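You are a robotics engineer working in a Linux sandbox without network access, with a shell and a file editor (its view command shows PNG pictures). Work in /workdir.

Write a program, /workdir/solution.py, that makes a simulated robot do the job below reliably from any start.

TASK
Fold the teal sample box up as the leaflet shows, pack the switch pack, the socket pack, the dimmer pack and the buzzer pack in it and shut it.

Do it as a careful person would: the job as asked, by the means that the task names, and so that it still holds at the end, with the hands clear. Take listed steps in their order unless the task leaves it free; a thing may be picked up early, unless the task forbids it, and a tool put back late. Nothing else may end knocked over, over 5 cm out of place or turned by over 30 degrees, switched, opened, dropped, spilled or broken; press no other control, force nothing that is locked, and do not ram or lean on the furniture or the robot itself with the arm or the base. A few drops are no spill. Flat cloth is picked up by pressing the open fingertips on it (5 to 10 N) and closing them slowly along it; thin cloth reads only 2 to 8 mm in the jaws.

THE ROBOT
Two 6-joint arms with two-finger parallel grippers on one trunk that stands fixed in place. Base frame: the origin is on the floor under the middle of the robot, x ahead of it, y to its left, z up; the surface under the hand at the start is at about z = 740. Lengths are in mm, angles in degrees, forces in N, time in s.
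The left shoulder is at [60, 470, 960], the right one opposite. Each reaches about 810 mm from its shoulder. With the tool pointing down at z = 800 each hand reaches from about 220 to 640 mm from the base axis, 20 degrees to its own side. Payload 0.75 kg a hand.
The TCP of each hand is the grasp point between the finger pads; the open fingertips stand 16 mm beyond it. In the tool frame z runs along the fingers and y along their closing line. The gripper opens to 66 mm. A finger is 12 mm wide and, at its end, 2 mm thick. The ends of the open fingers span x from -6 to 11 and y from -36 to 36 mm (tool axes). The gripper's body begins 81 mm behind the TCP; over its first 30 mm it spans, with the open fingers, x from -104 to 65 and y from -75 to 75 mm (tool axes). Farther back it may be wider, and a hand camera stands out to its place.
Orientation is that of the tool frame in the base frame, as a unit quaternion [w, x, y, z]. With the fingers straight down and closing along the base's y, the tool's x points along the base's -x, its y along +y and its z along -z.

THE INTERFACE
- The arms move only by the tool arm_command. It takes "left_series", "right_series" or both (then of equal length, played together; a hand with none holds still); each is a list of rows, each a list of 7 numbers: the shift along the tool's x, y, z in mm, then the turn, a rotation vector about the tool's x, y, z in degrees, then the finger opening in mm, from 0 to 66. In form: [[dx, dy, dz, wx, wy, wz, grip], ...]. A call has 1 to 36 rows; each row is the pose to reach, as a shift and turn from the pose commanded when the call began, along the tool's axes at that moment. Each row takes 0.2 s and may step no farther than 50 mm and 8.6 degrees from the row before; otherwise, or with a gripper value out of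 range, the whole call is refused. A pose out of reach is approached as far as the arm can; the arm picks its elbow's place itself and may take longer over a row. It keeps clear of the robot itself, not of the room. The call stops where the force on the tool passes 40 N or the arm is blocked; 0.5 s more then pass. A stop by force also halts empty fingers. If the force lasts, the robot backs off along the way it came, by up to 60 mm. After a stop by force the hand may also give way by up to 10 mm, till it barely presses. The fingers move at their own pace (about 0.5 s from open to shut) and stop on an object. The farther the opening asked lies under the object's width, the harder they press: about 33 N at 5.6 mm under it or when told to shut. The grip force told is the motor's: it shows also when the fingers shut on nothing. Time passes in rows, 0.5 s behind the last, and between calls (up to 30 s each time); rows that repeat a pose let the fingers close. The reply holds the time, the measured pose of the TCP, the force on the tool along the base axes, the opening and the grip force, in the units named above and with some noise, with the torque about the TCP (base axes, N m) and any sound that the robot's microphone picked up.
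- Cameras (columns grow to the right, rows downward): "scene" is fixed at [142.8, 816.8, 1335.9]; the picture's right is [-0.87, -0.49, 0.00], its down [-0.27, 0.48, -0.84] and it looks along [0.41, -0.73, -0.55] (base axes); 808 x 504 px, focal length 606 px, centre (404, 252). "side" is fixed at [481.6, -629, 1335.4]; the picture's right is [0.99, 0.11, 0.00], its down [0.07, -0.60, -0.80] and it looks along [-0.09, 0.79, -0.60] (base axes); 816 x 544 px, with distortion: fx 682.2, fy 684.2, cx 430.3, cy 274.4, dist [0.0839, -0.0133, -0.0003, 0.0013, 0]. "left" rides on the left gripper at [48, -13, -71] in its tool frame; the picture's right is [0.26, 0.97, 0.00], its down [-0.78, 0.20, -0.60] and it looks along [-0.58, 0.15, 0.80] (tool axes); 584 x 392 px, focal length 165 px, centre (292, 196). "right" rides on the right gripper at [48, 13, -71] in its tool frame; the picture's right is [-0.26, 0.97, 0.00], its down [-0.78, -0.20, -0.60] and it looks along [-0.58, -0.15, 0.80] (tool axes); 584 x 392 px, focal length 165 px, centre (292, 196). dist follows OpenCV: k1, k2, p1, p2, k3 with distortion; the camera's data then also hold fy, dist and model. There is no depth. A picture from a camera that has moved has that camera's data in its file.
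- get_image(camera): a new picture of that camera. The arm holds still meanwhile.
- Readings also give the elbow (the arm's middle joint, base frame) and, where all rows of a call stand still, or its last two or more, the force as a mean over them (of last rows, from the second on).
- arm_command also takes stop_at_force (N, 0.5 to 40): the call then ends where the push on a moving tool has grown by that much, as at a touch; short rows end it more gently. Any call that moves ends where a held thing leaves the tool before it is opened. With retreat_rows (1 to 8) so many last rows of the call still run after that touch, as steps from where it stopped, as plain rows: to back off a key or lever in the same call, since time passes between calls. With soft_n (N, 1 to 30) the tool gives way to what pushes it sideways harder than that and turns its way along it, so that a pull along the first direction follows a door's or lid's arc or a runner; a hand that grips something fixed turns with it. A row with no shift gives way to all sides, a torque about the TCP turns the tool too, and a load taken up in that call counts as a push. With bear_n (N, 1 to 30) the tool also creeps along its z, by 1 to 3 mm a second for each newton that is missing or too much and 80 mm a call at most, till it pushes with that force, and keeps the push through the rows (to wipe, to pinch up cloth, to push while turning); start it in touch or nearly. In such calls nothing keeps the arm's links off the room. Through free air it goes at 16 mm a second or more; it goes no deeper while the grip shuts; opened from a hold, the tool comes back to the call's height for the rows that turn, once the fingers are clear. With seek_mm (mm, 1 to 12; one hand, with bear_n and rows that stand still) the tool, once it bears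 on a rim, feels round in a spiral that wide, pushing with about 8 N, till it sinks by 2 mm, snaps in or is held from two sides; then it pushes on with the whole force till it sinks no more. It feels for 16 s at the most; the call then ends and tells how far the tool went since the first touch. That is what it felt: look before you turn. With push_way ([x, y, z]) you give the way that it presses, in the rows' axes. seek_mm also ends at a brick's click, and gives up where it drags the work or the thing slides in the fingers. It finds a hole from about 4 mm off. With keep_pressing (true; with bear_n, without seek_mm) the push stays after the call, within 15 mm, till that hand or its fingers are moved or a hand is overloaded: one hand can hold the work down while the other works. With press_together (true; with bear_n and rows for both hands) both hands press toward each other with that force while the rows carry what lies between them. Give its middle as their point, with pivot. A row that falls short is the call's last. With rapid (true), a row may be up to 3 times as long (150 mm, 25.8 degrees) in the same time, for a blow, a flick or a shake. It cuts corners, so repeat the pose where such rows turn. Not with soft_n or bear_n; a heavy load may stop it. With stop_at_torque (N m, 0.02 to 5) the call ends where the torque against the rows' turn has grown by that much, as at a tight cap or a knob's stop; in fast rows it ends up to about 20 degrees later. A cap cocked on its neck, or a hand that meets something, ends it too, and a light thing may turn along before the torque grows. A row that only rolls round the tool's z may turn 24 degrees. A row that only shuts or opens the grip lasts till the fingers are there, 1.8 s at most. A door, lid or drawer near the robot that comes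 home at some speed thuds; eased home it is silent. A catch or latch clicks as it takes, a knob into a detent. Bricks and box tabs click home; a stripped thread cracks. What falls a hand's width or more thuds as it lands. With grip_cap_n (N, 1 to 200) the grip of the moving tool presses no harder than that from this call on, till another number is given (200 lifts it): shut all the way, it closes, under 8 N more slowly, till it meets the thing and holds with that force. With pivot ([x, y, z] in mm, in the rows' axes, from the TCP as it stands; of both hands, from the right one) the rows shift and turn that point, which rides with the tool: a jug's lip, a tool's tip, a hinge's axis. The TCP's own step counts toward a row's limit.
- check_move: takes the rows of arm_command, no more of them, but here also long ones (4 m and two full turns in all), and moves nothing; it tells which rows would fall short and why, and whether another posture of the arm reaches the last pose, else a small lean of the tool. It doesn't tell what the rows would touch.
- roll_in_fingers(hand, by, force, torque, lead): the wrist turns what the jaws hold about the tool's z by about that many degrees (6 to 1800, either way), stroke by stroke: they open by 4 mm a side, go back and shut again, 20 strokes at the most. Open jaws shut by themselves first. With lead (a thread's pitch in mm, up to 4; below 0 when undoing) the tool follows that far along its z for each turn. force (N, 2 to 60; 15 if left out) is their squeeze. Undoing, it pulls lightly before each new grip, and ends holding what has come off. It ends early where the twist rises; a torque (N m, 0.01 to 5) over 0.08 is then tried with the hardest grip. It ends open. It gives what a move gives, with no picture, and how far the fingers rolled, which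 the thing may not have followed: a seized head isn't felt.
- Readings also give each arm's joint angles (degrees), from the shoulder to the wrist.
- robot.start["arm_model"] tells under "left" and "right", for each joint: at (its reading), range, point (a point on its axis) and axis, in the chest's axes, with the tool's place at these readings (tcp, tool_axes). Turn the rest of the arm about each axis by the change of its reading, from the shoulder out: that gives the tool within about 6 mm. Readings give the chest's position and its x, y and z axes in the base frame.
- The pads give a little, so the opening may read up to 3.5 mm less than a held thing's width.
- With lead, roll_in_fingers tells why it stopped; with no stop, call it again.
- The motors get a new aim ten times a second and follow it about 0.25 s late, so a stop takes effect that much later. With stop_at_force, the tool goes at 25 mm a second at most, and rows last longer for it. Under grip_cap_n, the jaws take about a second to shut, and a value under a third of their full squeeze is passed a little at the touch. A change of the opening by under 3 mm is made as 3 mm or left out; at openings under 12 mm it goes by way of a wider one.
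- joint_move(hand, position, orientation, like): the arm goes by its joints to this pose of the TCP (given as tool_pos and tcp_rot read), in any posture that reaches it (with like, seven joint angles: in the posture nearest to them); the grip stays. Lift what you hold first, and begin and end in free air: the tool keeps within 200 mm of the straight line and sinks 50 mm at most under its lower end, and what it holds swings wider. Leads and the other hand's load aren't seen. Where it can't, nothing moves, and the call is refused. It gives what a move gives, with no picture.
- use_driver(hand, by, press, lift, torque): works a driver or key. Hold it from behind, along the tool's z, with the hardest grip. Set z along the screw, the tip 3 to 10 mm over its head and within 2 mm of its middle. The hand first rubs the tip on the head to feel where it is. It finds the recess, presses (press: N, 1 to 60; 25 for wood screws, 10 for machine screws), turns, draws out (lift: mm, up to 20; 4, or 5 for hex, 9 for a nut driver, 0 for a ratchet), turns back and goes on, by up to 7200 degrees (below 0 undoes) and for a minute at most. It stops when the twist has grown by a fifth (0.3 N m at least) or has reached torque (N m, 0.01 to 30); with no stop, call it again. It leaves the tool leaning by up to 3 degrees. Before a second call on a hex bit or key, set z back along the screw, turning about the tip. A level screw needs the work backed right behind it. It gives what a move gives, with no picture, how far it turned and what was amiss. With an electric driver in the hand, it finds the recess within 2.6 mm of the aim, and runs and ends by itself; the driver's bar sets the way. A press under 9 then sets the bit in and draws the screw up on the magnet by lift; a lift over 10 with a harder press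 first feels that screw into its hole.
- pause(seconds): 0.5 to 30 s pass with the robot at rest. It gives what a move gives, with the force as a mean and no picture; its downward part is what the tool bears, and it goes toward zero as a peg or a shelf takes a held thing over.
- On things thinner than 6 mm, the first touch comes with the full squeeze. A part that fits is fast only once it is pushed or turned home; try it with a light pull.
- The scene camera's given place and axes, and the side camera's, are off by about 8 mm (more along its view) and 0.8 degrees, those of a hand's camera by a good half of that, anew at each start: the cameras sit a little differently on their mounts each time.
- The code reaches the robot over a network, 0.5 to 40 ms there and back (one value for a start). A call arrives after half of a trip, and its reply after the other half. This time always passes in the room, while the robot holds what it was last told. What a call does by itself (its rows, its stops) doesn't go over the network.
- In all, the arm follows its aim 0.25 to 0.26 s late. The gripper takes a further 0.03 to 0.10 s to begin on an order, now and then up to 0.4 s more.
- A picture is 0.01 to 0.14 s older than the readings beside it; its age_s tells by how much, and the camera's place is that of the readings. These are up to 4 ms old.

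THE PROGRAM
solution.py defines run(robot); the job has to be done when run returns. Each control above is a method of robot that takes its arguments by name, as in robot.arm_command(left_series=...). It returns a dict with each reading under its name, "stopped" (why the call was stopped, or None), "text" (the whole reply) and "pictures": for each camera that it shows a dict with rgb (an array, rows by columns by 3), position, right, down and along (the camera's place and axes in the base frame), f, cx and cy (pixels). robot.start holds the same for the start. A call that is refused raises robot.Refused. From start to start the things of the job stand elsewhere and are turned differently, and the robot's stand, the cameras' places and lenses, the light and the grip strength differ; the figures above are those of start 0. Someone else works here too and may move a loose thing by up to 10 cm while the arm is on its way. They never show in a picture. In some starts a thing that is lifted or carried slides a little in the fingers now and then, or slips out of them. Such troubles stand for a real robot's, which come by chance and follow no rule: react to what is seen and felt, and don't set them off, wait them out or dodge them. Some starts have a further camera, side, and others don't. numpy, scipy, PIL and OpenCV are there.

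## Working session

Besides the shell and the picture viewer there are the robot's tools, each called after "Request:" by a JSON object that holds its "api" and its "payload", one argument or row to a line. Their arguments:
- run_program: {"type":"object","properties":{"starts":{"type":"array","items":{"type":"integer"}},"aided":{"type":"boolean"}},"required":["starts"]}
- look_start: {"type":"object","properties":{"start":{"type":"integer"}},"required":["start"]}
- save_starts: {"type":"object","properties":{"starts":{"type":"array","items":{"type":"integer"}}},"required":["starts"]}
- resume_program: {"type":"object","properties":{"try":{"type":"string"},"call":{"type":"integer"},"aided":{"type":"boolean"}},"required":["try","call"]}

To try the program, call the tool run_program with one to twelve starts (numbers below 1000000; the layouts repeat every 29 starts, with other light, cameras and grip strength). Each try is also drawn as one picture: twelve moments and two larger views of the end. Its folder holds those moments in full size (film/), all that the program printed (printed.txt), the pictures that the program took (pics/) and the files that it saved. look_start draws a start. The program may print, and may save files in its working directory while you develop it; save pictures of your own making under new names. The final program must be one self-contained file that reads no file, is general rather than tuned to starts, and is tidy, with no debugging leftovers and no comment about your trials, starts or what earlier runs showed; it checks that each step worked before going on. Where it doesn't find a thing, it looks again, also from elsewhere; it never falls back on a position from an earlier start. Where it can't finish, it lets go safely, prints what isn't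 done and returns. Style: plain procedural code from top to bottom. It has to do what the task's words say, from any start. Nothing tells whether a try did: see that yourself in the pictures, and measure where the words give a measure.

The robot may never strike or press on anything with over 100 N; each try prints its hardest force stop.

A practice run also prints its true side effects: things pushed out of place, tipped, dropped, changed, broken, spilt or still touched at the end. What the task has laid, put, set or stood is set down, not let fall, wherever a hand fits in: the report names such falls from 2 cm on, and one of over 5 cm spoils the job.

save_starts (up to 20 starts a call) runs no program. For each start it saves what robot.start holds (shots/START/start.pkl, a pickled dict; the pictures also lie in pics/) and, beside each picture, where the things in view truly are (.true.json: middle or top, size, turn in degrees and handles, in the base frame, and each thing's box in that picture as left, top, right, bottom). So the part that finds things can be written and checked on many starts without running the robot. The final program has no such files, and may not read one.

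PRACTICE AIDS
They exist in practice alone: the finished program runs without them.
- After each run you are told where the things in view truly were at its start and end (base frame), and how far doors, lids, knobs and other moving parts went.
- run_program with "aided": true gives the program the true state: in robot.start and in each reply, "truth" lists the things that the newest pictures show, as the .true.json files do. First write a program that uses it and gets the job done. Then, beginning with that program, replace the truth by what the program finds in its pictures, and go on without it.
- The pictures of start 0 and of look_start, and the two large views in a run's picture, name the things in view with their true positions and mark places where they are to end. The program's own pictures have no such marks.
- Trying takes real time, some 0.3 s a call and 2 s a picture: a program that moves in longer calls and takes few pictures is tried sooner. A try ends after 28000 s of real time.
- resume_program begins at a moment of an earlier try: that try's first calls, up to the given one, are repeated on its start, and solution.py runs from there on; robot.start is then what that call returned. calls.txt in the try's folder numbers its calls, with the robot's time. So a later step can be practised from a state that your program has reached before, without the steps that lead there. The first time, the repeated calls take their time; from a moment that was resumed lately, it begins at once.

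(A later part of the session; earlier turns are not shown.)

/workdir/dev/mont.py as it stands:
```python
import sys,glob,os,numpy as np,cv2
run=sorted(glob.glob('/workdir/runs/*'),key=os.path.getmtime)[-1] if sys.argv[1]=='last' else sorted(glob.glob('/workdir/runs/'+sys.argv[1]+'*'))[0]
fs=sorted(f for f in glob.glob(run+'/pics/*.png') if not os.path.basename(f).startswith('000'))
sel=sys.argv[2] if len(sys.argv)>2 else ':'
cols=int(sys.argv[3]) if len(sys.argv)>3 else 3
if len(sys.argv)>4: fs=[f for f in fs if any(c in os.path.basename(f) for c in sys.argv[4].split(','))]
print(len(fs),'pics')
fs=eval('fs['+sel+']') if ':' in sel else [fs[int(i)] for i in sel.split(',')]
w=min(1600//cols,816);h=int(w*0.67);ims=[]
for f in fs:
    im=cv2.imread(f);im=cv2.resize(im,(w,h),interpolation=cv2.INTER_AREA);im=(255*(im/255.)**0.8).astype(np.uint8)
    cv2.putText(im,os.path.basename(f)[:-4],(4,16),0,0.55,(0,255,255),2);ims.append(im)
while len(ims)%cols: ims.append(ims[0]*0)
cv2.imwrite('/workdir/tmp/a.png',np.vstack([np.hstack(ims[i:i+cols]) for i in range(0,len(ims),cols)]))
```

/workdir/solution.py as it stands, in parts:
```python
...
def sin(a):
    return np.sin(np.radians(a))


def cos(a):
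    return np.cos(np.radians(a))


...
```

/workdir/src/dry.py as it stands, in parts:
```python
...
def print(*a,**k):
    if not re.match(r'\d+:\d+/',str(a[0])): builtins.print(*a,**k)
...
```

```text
truly, parts that move: teal sample box left front ear turns from 90 (shut) to 0 (open) degrees: -0 at the start, -15.9 to 146.8 on the way, 89.6 at the end; teal sample box left side turns from 90 (shut) to 0 (open) degrees: -0 at the start, -0 to 142.2 on the way, 89.6 at the end; teal sample box wall top turns from 90 (shut) to 0 (open) degrees: -0 at the start, -0.2 to 90.2 on the way, 88.5 at the end; teal sample box front wall turns from 90 (shut) to 0 (open) degrees: -0 at the start, -12.2 to 90.6 on the way, 89.4 at the end; teal sample box inner wall turns from 90 (shut) to 0 (open) degrees: -0 at the start, -0 to 121.4 on the way, 90.7 at the end; teal sample box left back ear turns from 90 (shut) to 0 (open) degrees: 0 at the start, -15.8 to 154.4 on the way, 89.6 at the end; teal sample box right front ear turns from 90 (shut) to 0 (open) degrees: -0 at the start, -15.2 to 154 on the way, 89.6 at the end; teal sample box back wall turns from 90 (shut) to 0 (open) degrees: -0 at the start, -1.5 to 90.6 on the way, 89.6 at the end

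start 1117: the program ran to its end; ended at 1214 s after 786 calls; force stops 2, the hardest at 40 N; side effects: none; picture: runs/077_start1117/film.png
truly, at the start (base frame, mm): teal sample box middle [428.0, 32.0, 741.0], turned 34.0 degrees; switch pack middle [422.0, -307.0, 755.0], turned 155.0 degrees; teal sample box inside top [427.0, 34.0, 743.0], turned 34.0 degrees; socket pack middle [342.0, -206.0, 755.0], turned -25.0 degrees; dimmer pack middle [493.0, -193.0, 755.0], turned -6.0 degrees; buzzer pack middle [269.0, -98.0, 755.0], turned -138.0 degrees; teal sample box left back ear middle [286.0, 50.0, 741.0], turned to 0.0 degrees (shut 90.0, open 0.0); teal sample box left side middle [337.0, -28.0, 741.0], turned to -0.0 degrees (shut 90.0, open 0.0); teal sample box left lid wing middle [243.0, 133.0, 741.0], turned to 0.0 degrees (shut 90.0, open 0.0); teal sample box back wall middle [376.0, 111.0, 741.0], turned to -0.0 degrees (shut 90.0, open 0.0); teal sample box lid middle [327.0, 185.0, 741.0], turned to -0.0 degrees (shut 90.0, open 0.0); teal sample box left front ear middle [390.0, -107.0, 741.0], turned to -0.0 degrees (shut 90.0, open 0.0); teal sample box front wall middle [480.0, -46.0, 741.0], turned to -0.0 degrees (shut 90.0, open 0.0); teal sample box right back ear middle [467.0, 171.0, 741.0], turned to 0.0 degrees (shut 90.0, open 0.0); teal sample box lid flap middle [280.0, 255.0, 741.0], turned to 0.0 degrees (shut 90.0, open 0.0); teal sample box inner wall middle [512.0, -93.0, 741.0], turned to -0.0 degrees (shut 90.0, open 0.0)
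truly, at the end (base frame, mm): teal sample box middle [436.0, 143.0, 741.0], turned 15.0 degrees; switch pack middle [393.0, 168.0, 758.0], turned -165.0 degrees; teal sample box inside top [436.0, 145.0, 743.0], turned 15.0 degrees; socket pack middle [405.0, 121.0, 758.0], turned 15.0 degrees; dimmer pack middle [460.0, 186.0, 758.0], turned 14.0 degrees; buzzer pack middle [474.0, 137.0, 758.0], turned -165.0 degrees; teal sample box left back ear middle [365.0, 192.0, 767.0], turned to 89.6 degrees (shut 90.0, open 0.0); teal sample box back wall middle [419.0, 210.0, 767.0], turned to 89.9 degrees (shut 90.0, open 0.0); teal sample box right back ear middle [474.0, 221.0, 767.0], turned to 89.6 degrees (shut 90.0, open 0.0); teal sample box lid middle [435.0, 148.0, 788.0], turned to 92.8 degrees (shut 90.0, open 0.0); teal sample box left lid wing middle [361.0, 126.0, 770.0], turned to 95.4 degrees (shut 90.0, open 0.0); teal sample box left side middle [355.0, 122.0, 767.0], turned to 89.5 degrees (shut 90.0, open 0.0); teal sample box right lid wing middle [511.0, 166.0, 770.0], turned to 96.2 degrees (shut 90.0, open 0.0); teal sample box right side middle [518.0, 165.0, 767.0], turned to 89.5 degrees (shut 90.0, open 0.0); teal sample box wall top middle [453.0, 79.0, 792.0], turned to 87.8 degrees (shut 90.0, open 0.0); teal sample box left front ear middle [400.0, 65.0, 767.0], turned to 89.6 degrees (shut 90.0, open 0.0)
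truly, parts that move: teal sample box left back ear turns from 90 (shut) to 0 (open) degrees: 0 at the start, -12.9 to 158.2 on the way, 89.6 at the end; teal sample box left side turns from 90 (shut) to 0 (open) degrees: -0 at the start, -0 to 140.6 on the way, 89.5 at the end; teal sample box left lid wing turns from 90 (shut) to 0 (open) degrees: 0 at the start, 0 to 172 on the way, 95.4 at the end; teal sample box back wall turns from 90 (shut) to 0 (open) degrees: -0 at the start, -1.2 to 90.5 on the way, 89.9 at the end; teal sample box lid turns from 90 (shut) to 0 (open) degrees: -0 at the start, -0.4 to 92.8 on the way, 92.8 at the end; teal sample box left front ear turns from 90 (shut) to 0 (open) degrees: -0 at the start, -12.6 to 156.6 on the way, 89.6 at the end; teal sample box front wall turns from 90 (shut) to 0 (open) degrees: -0 at the start, -3.1 to 90.6 on the way, 89.4 at the end; teal sample box right back ear turns from 90 (shut) to 0 (open) degrees: 0 at the start, -10.6 to 158.1 on the way, 89.6 at the end

start 1118: the program ran to its end; ended at 1145 s after 746 calls; force stops 1, the hardest at 54 N; side effects: none; picture: runs/077_start1118/film.png
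truly, at the start (base frame, mm): teal sample box middle [423.0, 178.0, 741.0], turned 14.0 degrees; switch pack middle [312.0, -122.0, 755.0], turned -141.0 degrees; teal sample box inside top [422.0, 179.0, 743.0], turned 14.0 degrees; socket pack middle [529.0, -322.0, 755.0], turned -31.0 degrees; dimmer pack middle [405.0, -119.0, 755.0], turned 99.0 degrees; buzzer pack middle [434.0, -339.0, 755.0], turned 89.0 degrees; teal sample box left side middle [317.0, 151.0, 741.0], turned to -0.0 degrees (shut 90.0, open 0.0); teal sample box front wall middle [446.0, 86.0, 741.0], turned to -0.0 degrees (shut 90.0, open 0.0); teal sample box left front ear middle [340.0, 59.0, 741.0], turned to -0.0 degrees (shut 90.0, open 0.0); teal sample box wall top middle [453.0, 59.0, 741.0], turned to -0.0 degrees (shut 90.0, open 0.0); teal sample box back wall middle [399.0, 269.0, 741.0], turned to -0.0 degrees (shut 90.0, open 0.0); teal sample box left back ear middle [294.0, 242.0, 741.0], turned to 0.0 degrees (shut 90.0, open 0.0); teal sample box inner wall middle [460.0, 32.0, 741.0], turned to -0.0 degrees (shut 90.0, open 0.0); teal sample box right side middle [528.0, 205.0, 741.0], turned to -0.0 degrees (shut 90.0, open 0.0); teal sample box right front ear middle [552.0, 113.0, 741.0], turned to -0.0 degrees (shut 90.0, open 0.0); teal sample box right back ear middle [505.0, 295.0, 741.0], turned to 0.0 degrees (shut 90.0, open 0.0)
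truly, at the end (base frame, mm): teal sample box middle [384.0, 120.0, 741.0], turned -3.0 degrees; switch pack middle [347.0, 97.0, 758.0], turned 178.0 degrees; teal sample box inside top [384.0, 121.0, 743.0], turned -3.0 degrees; socket pack middle [351.0, 157.0, 758.0], turned -3.0 degrees; dimmer pack middle [418.0, 155.0, 758.0], turned 177.0 degrees; buzzer pack middle [415.0, 100.0, 758.0], turned 177.0 degrees; teal sample box left back ear middle [332.0, 189.0, 767.0], turned to 89.6 degrees (shut 90.0, open 0.0); teal sample box back wall middle [388.0, 189.0, 767.0], turned to 89.9 degrees (shut 90.0, open 0.0); teal sample box left lid wing middle [306.0, 127.0, 770.0], turned to 93.0 degrees (shut 90.0, open 0.0); teal sample box lid middle [384.0, 125.0, 789.0], turned to 92.5 degrees (shut 90.0, open 0.0); teal sample box right back ear middle [444.0, 182.0, 767.0], turned to 89.6 degrees (shut 90.0, open 0.0); teal sample box left side middle [300.0, 124.0, 767.0], turned to 89.4 degrees (shut 90.0, open 0.0); teal sample box right lid wing middle [462.0, 118.0, 770.0], turned to 96.1 degrees (shut 90.0, open 0.0); teal sample box wall top middle [380.0, 54.0, 792.0], turned to 89.0 degrees (shut 90.0, open 0.0); teal sample box right side middle [468.0, 115.0, 767.0], turned to 89.4 degrees (shut 90.0, open 0.0); teal sample box left front ear middle [326.0, 57.0, 767.0], turned to 89.6 degrees (shut 90.0, open 0.0)
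truly, parts that move: teal sample box left side turns from 90 (shut) to 0 (open) degrees: -0 at the start, -0 to 142.1 on the way, 89.4 at the end; teal sample box front wall turns from 90 (shut) to 0 (open) degrees: -0 at the start, -10.6 to 90.9 on the way, 89.4 at the end; teal sample box left front ear turns from 90 (shut) to 0 (open) degrees: -0 at the start, -15.3 to 150.3 on the way, 89.6 at the end; teal sample box wall top turns from 90 (shut) to 0 (open) degrees: -0 at the start, -0.2 to 90.2 on the way, 89 at the end; teal sample box back wall turns from 90 (shut) to 0 (open) degrees: -0 at the start, -1.5 to 90.6 on the way, 89.9 at the end; teal sample box left back ear turns from 90 (shut) to 0 (open) degrees: 0 at the start, -15.3 to 158.1 on the way, 89.6 at the end; teal sample box inner wall turns from 90 (shut) to 0 (open) degrees: -0 at the start, -0 to 126.1 on the way, 90.2 at the end; teal sample box right side turns from 90 (shut) to 0 (open) degrees: -0 at the start, -0 to 141.5 on the way, 89.4 at the end

start 1119: the program ran to its end; ended at 1267 s after 825 calls; force stops 3, the hardest at 40 N; side effects: none; picture: runs/077_start1119/film.png
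truly, at the start (base frame, mm): teal sample box middle [448.0, 244.0, 741.0], turned -8.0 degrees; switch pack middle [478.0, -88.0, 755.0], turned 8.0 degrees; teal sample box inside top [448.0, 245.0, 743.0], turned -8.0 degrees; socket pack middle [603.0, 29.0, 755.0], turned 90.0 degrees; dimmer pack middle [497.0, -204.0, 755.0], turned -105.0 degrees; buzzer pack middle [488.0, 3.0, 755.0], turned 158.0 degrees; teal sample box left front ear middle [327.0, 165.0, 741.0], turned to -0.0 degrees (shut 90.0, open 0.0); teal sample box left side middle [340.0, 259.0, 741.0], turned to -0.0 degrees (shut 90.0, open 0.0); teal sample box front wall middle [435.0, 150.0, 741.0], turned to -0.0 degrees (shut 90.0, open 0.0); teal sample box wall top middle [431.0, 122.0, 741.0], turned to -0.0 degrees (shut 90.0, open 0.0); teal sample box inner wall middle [427.0, 95.0, 741.0], turned to -0.0 degrees (shut 90.0, open 0.0); teal sample box left back ear middle [354.0, 352.0, 741.0], turned to 0.0 degrees (shut 90.0, open 0.0); teal sample box back wall middle [461.0, 337.0, 741.0], turned to -0.0 degrees (shut 90.0, open 0.0); teal sample box right front ear middle [543.0, 134.0, 741.0], turned to -0.0 degrees (shut 90.0, open 0.0); teal sample box right side middle [556.0, 228.0, 741.0], turned to -0.0 degrees (shut 90.0, open 0.0); teal sample box left lid wing middle [377.0, 442.0, 741.0], turned to 0.0 degrees (shut 90.0, open 0.0)
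truly, at the end (base frame, mm): teal sample box middle [376.0, 48.0, 741.0], turned -22.0 degrees; switch pack middle [336.0, 47.0, 758.0], turned -21.0 degrees; teal sample box inside top [377.0, 50.0, 743.0], turned -22.0 degrees; socket pack middle [426.0, 69.0, 758.0], turned -18.0 degrees; buzzer pack middle [353.0, 86.0, 758.0], turned 159.0 degrees; teal sample box left back ear middle [348.0, 130.0, 767.0], turned to 89.6 degrees (shut 90.0, open 0.0); teal sample box back wall middle [402.0, 112.0, 767.0], turned to 89.9 degrees (shut 90.0, open 0.0); teal sample box left lid wing middle [304.0, 80.0, 771.0], turned to 91.4 degrees (shut 90.0, open 0.0); teal sample box left side middle [298.0, 80.0, 767.0], turned to 89.4 degrees (shut 90.0, open 0.0); teal sample box lid middle [378.0, 53.0, 790.0], turned to 91.9 degrees (shut 90.0, open 0.0); teal sample box right back ear middle [453.0, 88.0, 767.0], turned to 89.6 degrees (shut 90.0, open 0.0); teal sample box wall top middle [352.0, -13.0, 792.0], turned to 88.3 degrees (shut 90.0, open 0.0); teal sample box front wall middle [350.0, -16.0, 767.0], turned to 89.4 degrees (shut 90.0, open 0.0); teal sample box inner wall middle [353.0, -10.0, 767.0], turned to 90.9 degrees (shut 90.0, open 0.0); teal sample box lid flap middle [354.0, -6.0, 767.0], turned to 88.3 degrees (shut 90.0, open 0.0); teal sample box right lid wing middle [449.0, 22.0, 771.0], turned to 96.2 degrees (shut 90.0, open 0.0)
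truly, parts that move: teal sample box left front ear turns from 90 (shut) to 0 (open) degrees: -0 at the start, -12.7 to 156.7 on the way, 89.6 at the end; teal sample box left side turns from 90 (shut) to 0 (open) degrees: -0 at the start, -0 to 141.3 on the way, 89.4 at the end; teal sample box front wall turns from 90 (shut) to 0 (open) degrees: -0 at the start, -9.7 to 91 on the way, 89.4 at the end; teal sample box wall top turns from 90 (shut) to 0 (open) degrees: -0 at the start, -0.2 to 89.6 on the way, 88.3 at the end; teal sample box inner wall turns from 90 (shut) to 0 (open) degrees: -0 at the start, -0 to 126.5 on the way, 90.9 at the end; teal sample box left back ear turns from 90 (shut) to 0 (open) degrees: 0 at the start, -12.7 to 159.1 on the way, 89.6 at the end; teal sample box back wall turns from 90 (shut) to 0 (open) degrees: -0 at the start, -0.8 to 90.5 on the way, 89.9 at the end; teal sample box right front ear turns from 90 (shut) to 0 (open) degrees: -0 at the start, -19.6 to 156.1 on the way, 89.6 at the end

start 1120: the program ran to its end; ended at 1122 s after 749 calls; force stops 0; side effects: none; picture: runs/077_start1120/film.png
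truly, at the start (base frame, mm): teal sample box middle [389.0, 192.0, 741.0], turned 12.0 degrees; switch pack middle [500.0, -41.0, 755.0], turned 169.0 degrees; teal sample box inside top [389.0, 194.0, 743.0], turned 12.0 degrees; socket pack middle [369.0, -46.0, 755.0], turned 7.0 degrees; dimmer pack middle [474.0, -173.0, 755.0], turned 122.0 degrees; buzzer pack middle [587.0, -77.0, 755.0], turned -10.0 degrees; teal sample box back wall middle [370.0, 284.0, 741.0], turned to -0.0 degrees (shut 90.0, open 0.0); teal sample box left back ear middle [263.0, 262.0, 741.0], turned to 0.0 degrees (shut 90.0, open 0.0); teal sample box left side middle [282.0, 170.0, 741.0], turned to 0.0 degrees (shut 90.0, open 0.0); teal sample box right back ear middle [477.0, 306.0, 741.0], turned to 0.0 degrees (shut 90.0, open 0.0); teal sample box right side middle [496.0, 214.0, 741.0], turned to -0.0 degrees (shut 90.0, open 0.0); teal sample box lid middle [352.0, 371.0, 741.0], turned to -0.0 degrees (shut 90.0, open 0.0); teal sample box front wall middle [408.0, 100.0, 741.0], turned to -0.0 degrees (shut 90.0, open 0.0); teal sample box left lid wing middle [255.0, 354.0, 741.0], turned to 0.0 degrees (shut 90.0, open 0.0); teal sample box right lid wing middle [447.0, 394.0, 741.0], turned to 0.0 degrees (shut 90.0, open 0.0); teal sample box wall top middle [414.0, 72.0, 741.0], turned to -0.0 degrees (shut 90.0, open 0.0)
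truly, at the end (base frame, mm): teal sample box middle [433.0, 173.0, 741.0], turned 15.0 degrees; teal sample box inside top [432.0, 175.0, 743.0], turned 15.0 degrees; socket pack middle [454.0, 218.0, 758.0], turned 14.0 degrees; dimmer pack middle [388.0, 200.0, 758.0], turned -165.0 degrees; buzzer pack middle [469.0, 164.0, 758.0], turned 14.0 degrees; teal sample box left back ear middle [362.0, 223.0, 767.0], turned to 89.6 degrees (shut 90.0, open 0.0); teal sample box back wall middle [415.0, 240.0, 767.0], turned to 90.0 degrees (shut 90.0, open 0.0); teal sample box lid middle [432.0, 178.0, 789.0], turned to 92.4 degrees (shut 90.0, open 0.0); teal sample box left lid wing middle [357.0, 156.0, 770.0], turned to 96.3 degrees (shut 90.0, open 0.0); teal sample box right back ear middle [470.0, 251.0, 767.0], turned to 89.6 degrees (shut 90.0, open 0.0); teal sample box left side middle [351.0, 152.0, 767.0], turned to 89.4 degrees (shut 90.0, open 0.0); teal sample box right lid wing middle [507.0, 196.0, 770.0], turned to 96.1 degrees (shut 90.0, open 0.0); teal sample box wall top middle [450.0, 109.0, 792.0], turned to 88.8 degrees (shut 90.0, open 0.0); teal sample box right side middle [514.0, 195.0, 767.0], turned to 89.4 degrees (shut 90.0, open 0.0); teal sample box left front ear middle [396.0, 96.0, 767.0], turned to 89.6 degrees (shut 90.0, open 0.0); teal sample box lid flap middle [448.0, 116.0, 766.0], turned to 87.8 degrees (shut 90.0, open 0.0)
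truly, parts that move: teal sample box back wall turns from 90 (shut) to 0 (open) degrees: -0 at the start, -1.4 to 90.6 on the way, 90 at the end; teal sample box left back ear turns from 90 (shut) to 0 (open) degrees: 0 at the start, -16.6 to 154.8 on the way, 89.6 at the end; teal sample box left side turns from 90 (shut) to 0 (open) degrees: 0 at the start, 0 to 141.9 on the way, 89.4 at the end; teal sample box right back ear turns from 90 (shut) to 0 (open) degrees: 0 at the start, -15.3 to 158 on the way, 89.6 at the end; teal sample box right side turns from 90 (shut) to 0 (open) degrees: -0 at the start, -0 to 142.3 on the way, 89.4 at the end; teal sample box lid turns from 90 (shut) to 0 (open) degrees: -0 at the start, -0.2 to 92.4 on the way, 92.4 at the end; teal sample box front wall turns from 90 (shut) to 0 (open) degrees: -0 at the start, -12.6 to 91.1 on the way, 89.4 at the end; teal sample box left lid wing turns from 90 (shut) to 0 (open) degrees: 0 at the start, 0 to 172 on the way, 96.3 at the end

start 1121: the program ran to its end; ended at 1165 s after 749 calls; force stops 2, the hardest at 40 N; side effects: none; picture: runs/077_start1121/film.png
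truly, at the start (base frame, mm): teal sample box middle [374.0, 140.0, 741.0], turned 16.0 degrees; switch pack middle [511.0, -225.0, 755.0], turned 133.0 degrees; teal sample box inside top [374.0, 142.0, 743.0], turned 16.0 degrees; socket pack middle [388.0, -98.0, 755.0], turned -174.0 degrees; dimmer pack middle [485.0, -72.0, 755.0], turned -124.0 degrees; buzzer pack middle [357.0, -225.0, 755.0], turned -147.0 degrees; teal sample box left side middle [269.0, 109.0, 741.0], turned to -0.0 degrees (shut 90.0, open 0.0); teal sample box back wall middle [348.0, 230.0, 741.0], turned to -0.0 degrees (shut 90.0, open 0.0); teal sample box left back ear middle [243.0, 200.0, 741.0], turned to 0.0 degrees (shut 90.0, open 0.0); teal sample box front wall middle [400.0, 49.0, 741.0], turned to -0.0 degrees (shut 90.0, open 0.0); teal sample box left front ear middle [296.0, 18.0, 741.0], turned to -0.0 degrees (shut 90.0, open 0.0); teal sample box wall top middle [408.0, 22.0, 741.0], turned to -0.0 degrees (shut 90.0, open 0.0); teal sample box right side middle [479.0, 170.0, 741.0], turned to -0.0 degrees (shut 90.0, open 0.0); teal sample box inner wall middle [416.0, -5.0, 741.0], turned to -0.0 degrees (shut 90.0, open 0.0); teal sample box lid middle [323.0, 316.0, 741.0], turned to -0.0 degrees (shut 90.0, open 0.0); teal sample box left lid wing middle [228.0, 291.0, 741.0], turned to 0.0 degrees (shut 90.0, open 0.0)
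truly, at the end (base frame, mm): teal sample box middle [428.0, 177.0, 741.0], turned 18.0 degrees; switch pack middle [452.0, 223.0, 758.0], turned -163.0 degrees; teal sample box inside top [427.0, 178.0, 743.0], turned 18.0 degrees; socket pack middle [396.0, 152.0, 758.0], turned -162.0 degrees; dimmer pack middle [464.0, 169.0, 758.0], turned 17.0 degrees; buzzer pack middle [382.0, 204.0, 758.0], turned -162.0 degrees; teal sample box left back ear middle [354.0, 222.0, 767.0], turned to 89.6 degrees (shut 90.0, open 0.0); teal sample box back wall middle [406.0, 243.0, 767.0], turned to 89.9 degrees (shut 90.0, open 0.0); teal sample box lid middle [426.0, 182.0, 789.0], turned to 92.7 degrees (shut 90.0, open 0.0); teal sample box right back ear middle [461.0, 257.0, 767.0], turned to 89.6 degrees (shut 90.0, open 0.0); teal sample box left lid wing middle [353.0, 155.0, 770.0], turned to 95.3 degrees (shut 90.0, open 0.0); teal sample box left side middle [348.0, 151.0, 767.0], turned to 89.5 degrees (shut 90.0, open 0.0); teal sample box right lid wing middle [501.0, 204.0, 770.0], turned to 96.7 degrees (shut 90.0, open 0.0); teal sample box right side middle [508.0, 203.0, 767.0], turned to 89.5 degrees (shut 90.0, open 0.0); teal sample box wall top middle [448.0, 114.0, 792.0], turned to 90.2 degrees (shut 90.0, open 0.0); teal sample box left front ear middle [396.0, 97.0, 767.0], turned to 89.6 degrees (shut 90.0, open 0.0)
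truly, parts that move: teal sample box left side turns from 90 (shut) to 0 (open) degrees: -0 at the start, -0 to 141.3 on the way, 89.5 at the end; teal sample box back wall turns from 90 (shut) to 0 (open) degrees: -0 at the start, -1.2 to 90.7 on the way, 89.9 at the end; teal sample box left back ear turns from 90 (shut) to 0 (open) degrees: 0 at the start, -14 to 158.1 on the way, 89.6 at the end; teal sample box front wall turns from 90 (shut) to 0 (open) degrees: -0 at the start, -8.1 to 91 on the way, 89.4 at the end; teal sample box left front ear turns from 90 (shut) to 0 (open) degrees: -0 at the start, -14 to 146.3 on the way, 89.6 at the end; teal sample box wall top turns from 90 (shut) to 0 (open) degrees: -0 at the start, -0.2 to 91.3 on the way, 90.2 at the end; teal sample box right side turns from 90 (shut) to 0 (open) degrees: -0 at the start, -0 to 141.9 on the way, 89.5 at the end; teal sample box inner wall turns from 90 (shut) to 0 (open) degrees: -0 at the start, -0 to 120.7 on the way, 89 at the end

start 1122: the program ran to its end; ended at 1254 s after 797 calls; force stops 1, the hardest at 40 N; side effects: none; picture: runs/077_start1122/film.png
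truly, at the start (base frame, mm): teal sample box middle [501.0, 175.0, 741.0], turned 14.0 degrees; switch pack middle [416.0, -66.0, 755.0], turned 60.0 degrees; teal sample box inside top [501.0, 176.0, 743.0], turned 14.0 degrees; socket pack middle [413.0, -156.0, 755.0], turned 125.0 degrees; dimmer pack middle [548.0, -68.0, 755.0], turned 32.0 degrees; buzzer pack middle [575.0, -224.0, 755.0], turned -90.0 degrees; teal sample box left side middle [396.0, 148.0, 741.0], turned to -0.0 degrees (shut 90.0, open 0.0); teal sample box left front ear middle [419.0, 56.0, 741.0], turned to -0.0 degrees (shut 90.0, open 0.0); teal sample box left back ear middle [372.0, 238.0, 741.0], turned to 0.0 degrees (shut 90.0, open 0.0); teal sample box inner wall middle [539.0, 29.0, 741.0], turned to -0.0 degrees (shut 90.0, open 0.0); teal sample box front wall middle [525.0, 83.0, 741.0], turned to -0.0 degrees (shut 90.0, open 0.0); teal sample box wall top middle [532.0, 56.0, 741.0], turned to -0.0 degrees (shut 90.0, open 0.0); teal sample box back wall middle [478.0, 266.0, 741.0], turned to -0.0 degrees (shut 90.0, open 0.0); teal sample box left lid wing middle [360.0, 331.0, 741.0], turned to 0.0 degrees (shut 90.0, open 0.0); teal sample box lid middle [456.0, 352.0, 741.0], turned to -0.0 degrees (shut 90.0, open 0.0); teal sample box right side middle [607.0, 202.0, 741.0], turned to -0.0 degrees (shut 90.0, open 0.0)
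truly, at the end (base frame, mm): teal sample box middle [434.0, 153.0, 741.0], turned 15.0 degrees; switch pack middle [405.0, 129.0, 758.0], turned -164.0 degrees; teal sample box inside top [434.0, 155.0, 743.0], turned 15.0 degrees; socket pack middle [457.0, 194.0, 758.0], turned -165.0 degrees; dimmer pack middle [391.0, 180.0, 758.0], turned 15.0 degrees; buzzer pack middle [470.0, 144.0, 758.0], turned 15.0 degrees; teal sample box left back ear middle [363.0, 202.0, 767.0], turned to 89.6 degrees (shut 90.0, open 0.0); teal sample box back wall middle [416.0, 220.0, 767.0], turned to 89.7 degrees (shut 90.0, open 0.0); teal sample box right back ear middle [471.0, 231.0, 767.0], turned to 89.6 degrees (shut 90.0, open 0.0); teal sample box lid middle [433.0, 158.0, 788.0], turned to 93.2 degrees (shut 90.0, open 0.0); teal sample box left lid wing middle [358.0, 136.0, 769.0], turned to 95.1 degrees (shut 90.0, open 0.0); teal sample box left side middle [353.0, 131.0, 767.0], turned to 89.5 degrees (shut 90.0, open 0.0); teal sample box right lid wing middle [508.0, 176.0, 769.0], turned to 95.8 degrees (shut 90.0, open 0.0); teal sample box right side middle [515.0, 175.0, 767.0], turned to 89.6 degrees (shut 90.0, open 0.0); teal sample box wall top middle [451.0, 89.0, 792.0], turned to 89.7 degrees (shut 90.0, open 0.0); teal sample box left front ear middle [398.0, 75.0, 767.0], turned to 89.6 degrees (shut 90.0, open 0.0)
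truly, parts that move: teal sample box left side turns from 90 (shut) to 0 (open) degrees: -0 at the start, -0 to 142.3 on the way, 89.5 at the end; teal sample box left front ear turns from 90 (shut) to 0 (open) degrees: -0 at the start, -15.8 to 156.1 on the way, 89.6 at the end; teal sample box left back ear turns from 90 (shut) to 0 (open) degrees: 0 at the start, -15.8 to 157.8 on the way, 89.6 at the end; teal sample box inner wall turns from 90 (shut) to 0 (open) degrees: -0 at the start, -0 to 125.2 on the way, 89.5 at the end; teal sample box front wall turns from 90 (shut) to 0 (open) degrees: -0 at the start, -7 to 90.6 on the way, 89.4 at the end; teal sample box wall top turns from 90 (shut) to 0 (open) degrees: -0 at the start, -0.2 to 93.7 on the way, 89.7 at the end; teal sample box back wall turns from 90 (shut) to 0 (open) degrees: -0 at the start, -1.1 to 90.6 on the way, 89.7 at the end; teal sample box left lid wing turns from 90 (shut) to 0 (open) degrees: 0 at the start, 0 to 172 on the way, 95.1 at the end

start 1123: the program ran to its end; ended at 1226 s after 783 calls; force stops 0; side effects: none; picture: runs/077_start1123/film.png
truly, at the start (base frame, mm): teal sample box middle [407.0, 179.0, 741.0], turned -6.0 degrees; switch pack middle [398.0, -247.0, 755.0], turned 54.0 degrees; teal sample box inside top [407.0, 181.0, 743.0], turned -6.0 degrees; socket pack middle [320.0, -104.0, 755.0], turned -86.0 degrees; dimmer pack middle [399.0, -107.0, 755.0], turned -175.0 degrees; buzzer pack middle [561.0, -53.0, 755.0], turned -55.0 degrees; teal sample box left front ear middle [288.0, 97.0, 741.0], turned to -0.0 degrees (shut 90.0, open 0.0); teal sample box left side middle [298.0, 192.0, 741.0], turned to -0.0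 degrees (shut 90.0, open 0.0); teal sample box front wall middle [396.0, 86.0, 741.0], turned to -0.0 degrees (shut 90.0, open 0.0); teal sample box wall top middle [393.0, 57.0, 741.0], turned to -0.0 degrees (shut 90.0, open 0.0); teal sample box inner wall middle [390.0, 30.0, 741.0], turned to -0.0 degrees (shut 90.0, open 0.0); teal sample box left back ear middle [309.0, 285.0, 741.0], turned to 0.0 degrees (shut 90.0, open 0.0); teal sample box back wall middle [417.0, 273.0, 741.0], turned to -0.0 degrees (shut 90.0, open 0.0); teal sample box right front ear middle [504.0, 73.0, 741.0], turned to -0.0 degrees (shut 90.0, open 0.0); teal sample box right side middle [515.0, 167.0, 741.0], turned to -0.0 degrees (shut 90.0, open 0.0); teal sample box right back ear middle [526.0, 260.0, 741.0], turned to 0.0 degrees (shut 90.0, open 0.0)
truly, at the end (base frame, mm): teal sample box middle [389.0, 106.0, 741.0], turned 2.0 degrees; switch pack middle [355.0, 83.0, 758.0], turned 2.0 degrees; teal sample box inside top [389.0, 108.0, 743.0], turned 2.0 degrees; socket pack middle [422.0, 141.0, 758.0], turned 1.0 degrees; dimmer pack middle [353.0, 143.0, 758.0], turned -179.0 degrees; buzzer pack middle [424.0, 91.0, 758.0], turned 2.0 degrees; teal sample box left back ear middle [331.0, 171.0, 767.0], turned to 89.6 degrees (shut 90.0, open 0.0); teal sample box back wall middle [387.0, 176.0, 767.0], turned to 90.0 degrees (shut 90.0, open 0.0); teal sample box right back ear middle [443.0, 174.0, 767.0], turned to 89.6 degrees (shut 90.0, open 0.0); teal sample box lid middle [389.0, 111.0, 790.0], turned to 91.2 degrees (shut 90.0, open 0.0); teal sample box left lid wing middle [311.0, 107.0, 771.0], turned to 94.5 degrees (shut 90.0, open 0.0); teal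 sample box left side middle [305.0, 104.0, 767.0], turned to 89.3 degrees (shut 90.0, open 0.0); teal sample box right lid wing middle [466.0, 111.0, 771.0], turned to 96.5 degrees (shut 90.0, open 0.0); teal sample box right side middle [473.0, 109.0, 767.0], turned to 89.3 degrees (shut 90.0, open 0.0); teal sample box wall top middle [391.0, 40.0, 792.0], turned to 88.8 degrees (shut 90.0, open 0.0); teal sample box left front ear middle [336.0, 39.0, 767.0], turned to 89.6 degrees (shut 90.0, open 0.0)
truly, parts that move: teal sample box left front ear turns from 90 (shut) to 0 (open) degrees: -0 at the start, -14.6 to 149.2 on the way, 89.6 at the end; teal sample box left side turns from 90 (shut) to 0 (open) degrees: -0 at the start, -0 to 143.7 on the way, 89.3 at the end; teal sample box front wall turns from 90 (shut) to 0 (open) degrees: -0 at the start, -8.7 to 91.1 on the way, 89.4 at the end; teal sample box wall top turns from 90 (shut) to 0 (open) degrees: -0 at the start, -0.2 to 90.2 on the way, 88.8 at the end; teal sample box inner wall turns from 90 (shut) to 0 (open) degrees: -0 at the start, -0 to 128.5 on the way, 90.3 at the end; teal sample box left back ear turns from 90 (shut) to 0 (open) degrees: 0 at the start, -14.9 to 157.7 on the way, 89.6 at the end; teal sample box back wall turns from 90 (shut) to 0 (open) degrees: -0 at the start, -0.9 to 90.6 on the way, 90 at the end; teal sample box right front ear turns from 90 (shut) to 0 (open) degrees: -0 at the start, -14.5 to 155.7 on the way, 89.6 at the end

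start 1124: the program ran to its end; ended at 1152 s after 746 calls; force stops 1, the hardest at 40 N; side effects: none; picture: runs/077_start1124/film.png
truly, at the start (base frame, mm): teal sample box middle [428.0, 41.0, 741.0], turned 14.0 degrees; switch pack middle [501.0, -218.0, 755.0], turned -112.0 degrees; teal sample box inside top [428.0, 43.0, 743.0], turned 14.0 degrees; socket pack middle [313.0, -176.0, 755.0], turned 165.0 degrees; dimmer pack middle [417.0, -245.0, 755.0], turned -53.0 degrees; buzzer pack middle [458.0, -336.0, 755.0], turned -139.0 degrees; teal sample box left side middle [322.0, 14.0, 741.0], turned to -0.0 degrees (shut 90.0, open 0.0); teal sample box left back ear middle [299.0, 105.0, 741.0], turned to 0.0 degrees (shut 90.0, open 0.0); teal sample box back wall middle [405.0, 133.0, 741.0], turned to -0.0 degrees (shut 90.0, open 0.0); teal sample box left front ear middle [346.0, -78.0, 741.0], turned to -0.0 degrees (shut 90.0, open 0.0); teal sample box front wall middle [452.0, -50.0, 741.0], turned to -0.0 degrees (shut 90.0, open 0.0); teal sample box wall top middle [459.0, -77.0, 741.0], turned to -0.0 degrees (shut 90.0, open 0.0); teal sample box left lid wing middle [287.0, 197.0, 741.0], turned to 0.0 degrees (shut 90.0, open 0.0); teal sample box inner wall middle [466.0, -104.0, 741.0], turned to -0.0 degrees (shut 90.0, open 0.0); teal sample box lid middle [382.0, 219.0, 741.0], turned to -0.0 degrees (shut 90.0, open 0.0); teal sample box right side middle [534.0, 69.0, 741.0], turned to -0.0 degrees (shut 90.0, open 0.0)
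truly, at the end (base frame, mm): teal sample box middle [344.0, 83.0, 741.0], turned -16.0 degrees; switch pack middle [303.0, 70.0, 758.0], turned -16.0 degrees; teal sample box inside top [345.0, 84.0, 743.0], turned -16.0 degrees; socket pack middle [371.0, 55.0, 758.0], turned 164.0 degrees; dimmer pack middle [320.0, 125.0, 758.0], turned -16.0 degrees; buzzer pack middle [385.0, 105.0, 758.0], turned 163.0 degrees; teal sample box left back ear middle [308.0, 161.0, 767.0], turned to 89.6 degrees (shut 90.0, open 0.0); teal sample box back wall middle [363.0, 149.0, 767.0], turned to 89.7 degrees (shut 90.0, open 0.0); teal sample box left lid wing middle [270.0, 107.0, 770.0], turned to 93.5 degrees (shut 90.0, open 0.0); teal sample box left side middle [263.0, 106.0, 767.0], turned to 89.4 degrees (shut 90.0, open 0.0); teal sample box lid middle [346.0, 88.0, 789.0], turned to 92.6 degrees (shut 90.0, open 0.0); teal sample box right back ear middle [417.0, 131.0, 767.0], turned to 89.6 degrees (shut 90.0, open 0.0); teal sample box right lid wing middle [420.0, 64.0, 770.0], turned to 96.9 degrees (shut 90.0, open 0.0); teal sample box wall top middle [326.0, 19.0, 792.0], turned to 89.0 degrees (shut 90.0, open 0.0); teal sample box left front ear middle [274.0, 34.0, 767.0], turned to 89.6 degrees (shut 90.0, open 0.0); teal sample box right side middle [426.0, 60.0, 767.0], turned to 89.4 degrees (shut 90.0, open 0.0)
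truly, parts that move: teal sample box left side turns from 90 (shut) to 0 (open) degrees: -0 at the start, -0 to 140.9 on the way, 89.4 at the end; teal sample box left back ear turns from 90 (shut) to 0 (open) degrees: 0 at the start, -13.7 to 158.8 on the way, 89.6 at the end; teal sample box back wall turns from 90 (shut) to 0 (open) degrees: -0 at the start, -2.1 to 90.5 on the way, 89.7 at the end; teal sample box left front ear turns from 90 (shut) to 0 (open) degrees: -0 at the start, -13.7 to 152.6 on the way, 89.6 at the end; teal sample box front wall turns from 90 (shut) to 0 (open) degrees: -0 at the start, -3.5 to 90.8 on the way, 89.4 at the end; teal sample box wall top turns from 90 (shut) to 0 (open) degrees: -0 at the start, -0.1 to 89.7 on the way, 89 at the end; teal sample box left lid wing turns from 90 (shut) to 0 (open) degrees: 0 at the start, 0 to 172 on the way, 93.5 at the end; teal sample box inner wall turns from 90 (shut) to 0 (open) degrees: -0 at the start, -0 to 126.7 on the way, 90.2 at the end

start 1125: the program ran to its end; ended at 1135 s after 750 calls; force stops 8, the hardest at 40 N; side effects: none; picture: runs/077_start1125/film.png
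truly, at the start (base frame, mm): teal sample box middle [444.0, 230.0, 741.0], turned -27.0 degrees; switch pack middle [374.0, -64.0, 755.0], turned -113.0 degrees; teal sample box inside top [445.0, 231.0, 743.0], turned -27.0 degrees; socket pack middle [371.0, -225.0, 755.0], turned -79.0 degrees; dimmer pack middle [532.0, 7.0, 755.0], turned -112.0 degrees; buzzer pack middle [552.0, -121.0, 755.0], turned 151.0 degrees; teal sample box front wall middle [401.0, 146.0, 741.0], turned to -0.0 degrees (shut 90.0, open 0.0); teal sample box wall top middle [388.0, 121.0, 741.0], turned to -0.0 degrees (shut 90.0, open 0.0); teal sample box inner wall middle [375.0, 96.0, 741.0], turned to -0.0 degrees (shut 90.0, open 0.0); teal sample box left front ear middle [304.0, 196.0, 741.0], turned to -0.0 degrees (shut 90.0, open 0.0); teal sample box left side middle [347.0, 280.0, 741.0], turned to -0.0 degrees (shut 90.0, open 0.0); teal sample box right front ear middle [497.0, 95.0, 741.0], turned to -0.0 degrees (shut 90.0, open 0.0); teal sample box right side middle [541.0, 180.0, 741.0], turned to -0.0 degrees (shut 90.0, open 0.0); teal sample box back wall middle [488.0, 314.0, 741.0], turned to -0.0 degrees (shut 90.0, open 0.0); teal sample box left back ear middle [391.0, 363.0, 741.0], turned to 0.0 degrees (shut 90.0, open 0.0); teal sample box right back ear middle [584.0, 263.0, 741.0], turned to 0.0 degrees (shut 90.0, open 0.0)
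truly, at the end (base frame, mm): teal sample box middle [437.0, 151.0, 741.0], turned 16.0 degrees; switch pack middle [407.0, 130.0, 758.0], turned -165.0 degrees; teal sample box inside top [437.0, 153.0, 743.0], turned 16.0 degrees; socket pack middle [465.0, 197.0, 758.0], turned 18.0 degrees; dimmer pack middle [394.0, 176.0, 758.0], turned 16.0 degrees; buzzer pack middle [475.0, 142.0, 758.0], turned -164.0 degrees; teal sample box left back ear middle [365.0, 199.0, 767.0], turned to 89.6 degrees (shut 90.0, open 0.0); teal sample box back wall middle [418.0, 218.0, 767.0], turned to 89.9 degrees (shut 90.0, open 0.0); teal sample box right back ear middle [472.0, 231.0, 767.0], turned to 89.6 degrees (shut 90.0, open 0.0); teal sample box lid middle [436.0, 156.0, 788.0], turned to 93.0 degrees (shut 90.0, open 0.0); teal sample box left lid wing middle [361.0, 132.0, 769.0], turned to 94.2 degrees (shut 90.0, open 0.0); teal sample box left side middle [356.0, 128.0, 767.0], turned to 89.5 degrees (shut 90.0, open 0.0); teal sample box right lid wing middle [511.0, 176.0, 769.0], turned to 95.3 degrees (shut 90.0, open 0.0); teal sample box right side middle [518.0, 175.0, 767.0], turned to 89.5 degrees (shut 90.0, open 0.0); teal sample box wall top middle [456.0, 88.0, 792.0], turned to 88.8 degrees (shut 90.0, open 0.0); teal sample box left front ear middle [403.0, 73.0, 767.0], turned to 89.6 degrees (shut 90.0, open 0.0)
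truly, parts that move: teal sample box front wall turns from 90 (shut) to 0 (open) degrees: -0 at the start, -8.6 to 91 on the way, 89.4 at the end; teal sample box wall top turns from 90 (shut) to 0 (open) degrees: -0 at the start, -0.2 to 90.2 on the way, 88.8 at the end; teal sample box inner wall turns from 90 (shut) to 0 (open) degrees: -0 at the start, -0 to 121.7 on the way, 90.4 at the end; teal sample box left front ear turns from 90 (shut) to 0 (open) degrees: -0 at the start, -12.2 to 154 on the way, 89.6 at the end; teal sample box left side turns from 90 (shut) to 0 (open) degrees: -0 at the start, -0 to 140.7 on the way, 89.5 at the end; teal sample box right front ear turns from 90 (shut) to 0 (open) degrees: -0 at the start, -14.8 to 155 on the way, 89.6 at the end; teal sample box right side turns from 90 (shut) to 0 (open) degrees: -0 at the start, -0 to 142.5 on the way, 89.5 at the end; teal sample box back wall turns from 90 (shut) to 0 (open) degrees: -0 at the start, -1.1 to 90.6 on the way, 89.9 at the end
```

```bash
cd /workdir; for d in runs/077_*; do echo "$d printed: [$(cat $d/printed.txt)]"; done; cat /tmp/mont.py; for s in 1116 1119 1120; do ls runs/077_start$s/pics/*.png | tail -12 | xargs -n1 basename | tr '\n' ' '; echo; done
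python3 - <<'E'
import glob,cv2,numpy as np
rows=[]
for s in (1116,1119,1120):
    F=sorted(glob.glob(f'/workdir/runs/077_start{s}/pics/*.png'))[-6:-2]
    T=[]
    for f in F:
        p=cv2.resize(cv2.imread(f),(480,322));cv2.putText(p,f'{s} '+f.split('/')[-1][:-4],(5,20),0,.6,(255,255,255),2);T.append(p)
    rows.append(np.hstack(T))
cv2.imwrite('/workdir/tmp/a.png',np.vstack(rows))
E
```

```text
runs/077_start1114 printed: []
runs/077_start1115 printed: []
runs/077_start1116 printed: []
runs/077_start1117 printed: []
runs/077_start1118 printed: []
runs/077_start1119 printed: []
runs/077_start1120 printed: []
runs/077_start1121 printed: []
runs/077_start1122 printed: []
runs/077_start1123 printed: []
runs/077_start1124 printed: []
runs/077_start1125 printed: []
import sys,cv2,numpy as np,glob
d=sys.argv[1];fs=sorted(glob.glob(f'/workdir/runs/{d}/pics/*.png'),key=lambda f:int(f.split('/')[-1].split('_')[0]))
sel=sys.argv[2];cols=int(sys.argv[3]);W=int(sys.argv[4]) if len(sys.argv)>4 else 420
fs=eval(f'fs[{sel}]') if ':' in sel else [f for f in fs if int(f.split('/')[-1].split('_')[0]) in map(int,sel.split(','))]
ims=[]
for f in fs:
    im=cv2.imread(f);im=cv2.resize(im,(W,W*2//3),interpolation=cv2.INTER_AREA);cv2.putText(im,f.split('/')[-1][:-4],(4,14),0,.5,(0,255,255),1);ims.append(im)
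while len(ims)%cols: ims.append(ims[0]*0)
cv2.imwrite('/workdir/tmp/a.png',np.vstack([np.hstack(ims[i:i+cols]) for i in range(0,len(ims),cols)]))
731_left.png 735_right.png 751_left.png 760_left.png 769_left.png 772_right.png 787_left.png 796_left.png 802_left.png 804_right.png 807_left.png 833_left.png 
790_left.png 793_right.png 802_right.png 812_right.png 815_right.png 829_right.png 838_right.png 847_right.png 848_right.png 852_right.png 855_left.png 878_left.png 
705_left.png 708_right.png 721_left.png 730_left.png 737_left.png 741_right.png 756_left.png 765_left.png 772_left.png 774_right.png 777_left.png 801_left.png 
```

View /workdir/tmp/a.png

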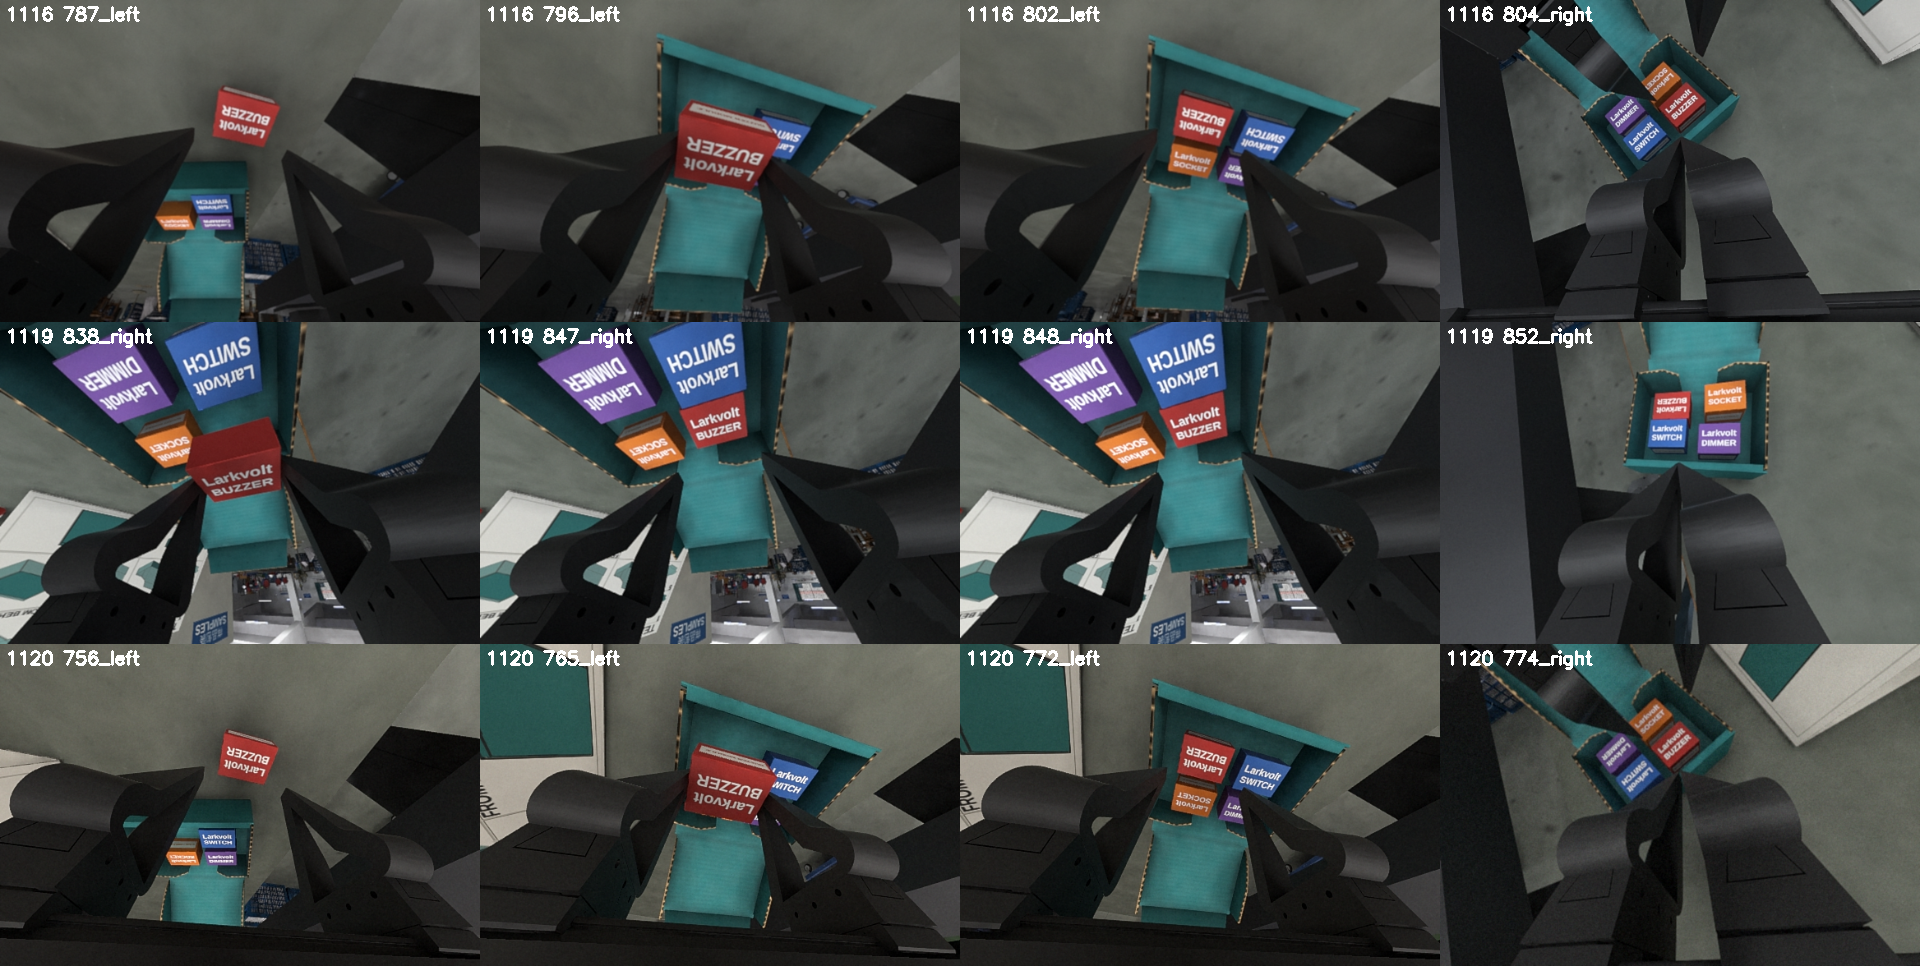

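```bash
cd /workdir; cmp solution.py tmp/final_075.py && echo same; python3 - <<'E'
import numpy as np
R={1114:((390,131,2),[(353,111),(424,165),(355,164),(422,115)]),
1115:((434,171,20),[(452,214),(405,144),(387,192),(468,168)]),
1117:((436,143,15),[(393,168),(405,121),(460,186),(474,137)]),
1118:((384,120,-3),[(347,97),(351,157),(418,155),(415,100)]),
1121:((428,177,18),[(452,223),(396,152),(464,169),(382,204)]),
1122:((434,153,15),[(405,129),(457,194),(391,180),(470,144)]),
1123:((389,106,2),[(355,83),(422,141),(353,143),(424,91)]),
1124:((344,83,-16),[(303,70),(371,55),(320,125),(385,105)]),
1125:((437,151,16),[(407,130),(465,197),(394,176),(475,142)])}
for k,((x,y,a),P) in R.items():
    c,s=np.cos(np.radians(a)),np.sin(np.radians(a))
    print(k,[(round(c*(p-x)+s*(q-y)),round(-s*(p-x)+c*(q-y))) for p,q in P])
E
```

```text
same
1114 [(-38, -19), (35, 33), (-34, 34), (31, -17)]
1115 [(32, 34), (-36, -15), (-37, 36), (31, -14)]
1117 [(-35, 35), (-36, -13), (34, 35), (35, -16)]
1118 [(-36, -25), (-35, 35), (32, 37), (32, -18)]
1121 [(37, 36), (-38, -14), (32, -19), (-35, 40)]
1122 [(-34, -16), (33, 34), (-35, 37), (32, -18)]
1123 [(-35, -22), (34, 34), (-35, 38), (34, -16)]
1124 [(-36, -24), (34, -19), (-35, 34), (33, 32)]
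1125 [(-35, -12), (40, 37), (-34, 36), (34, -19)]
```

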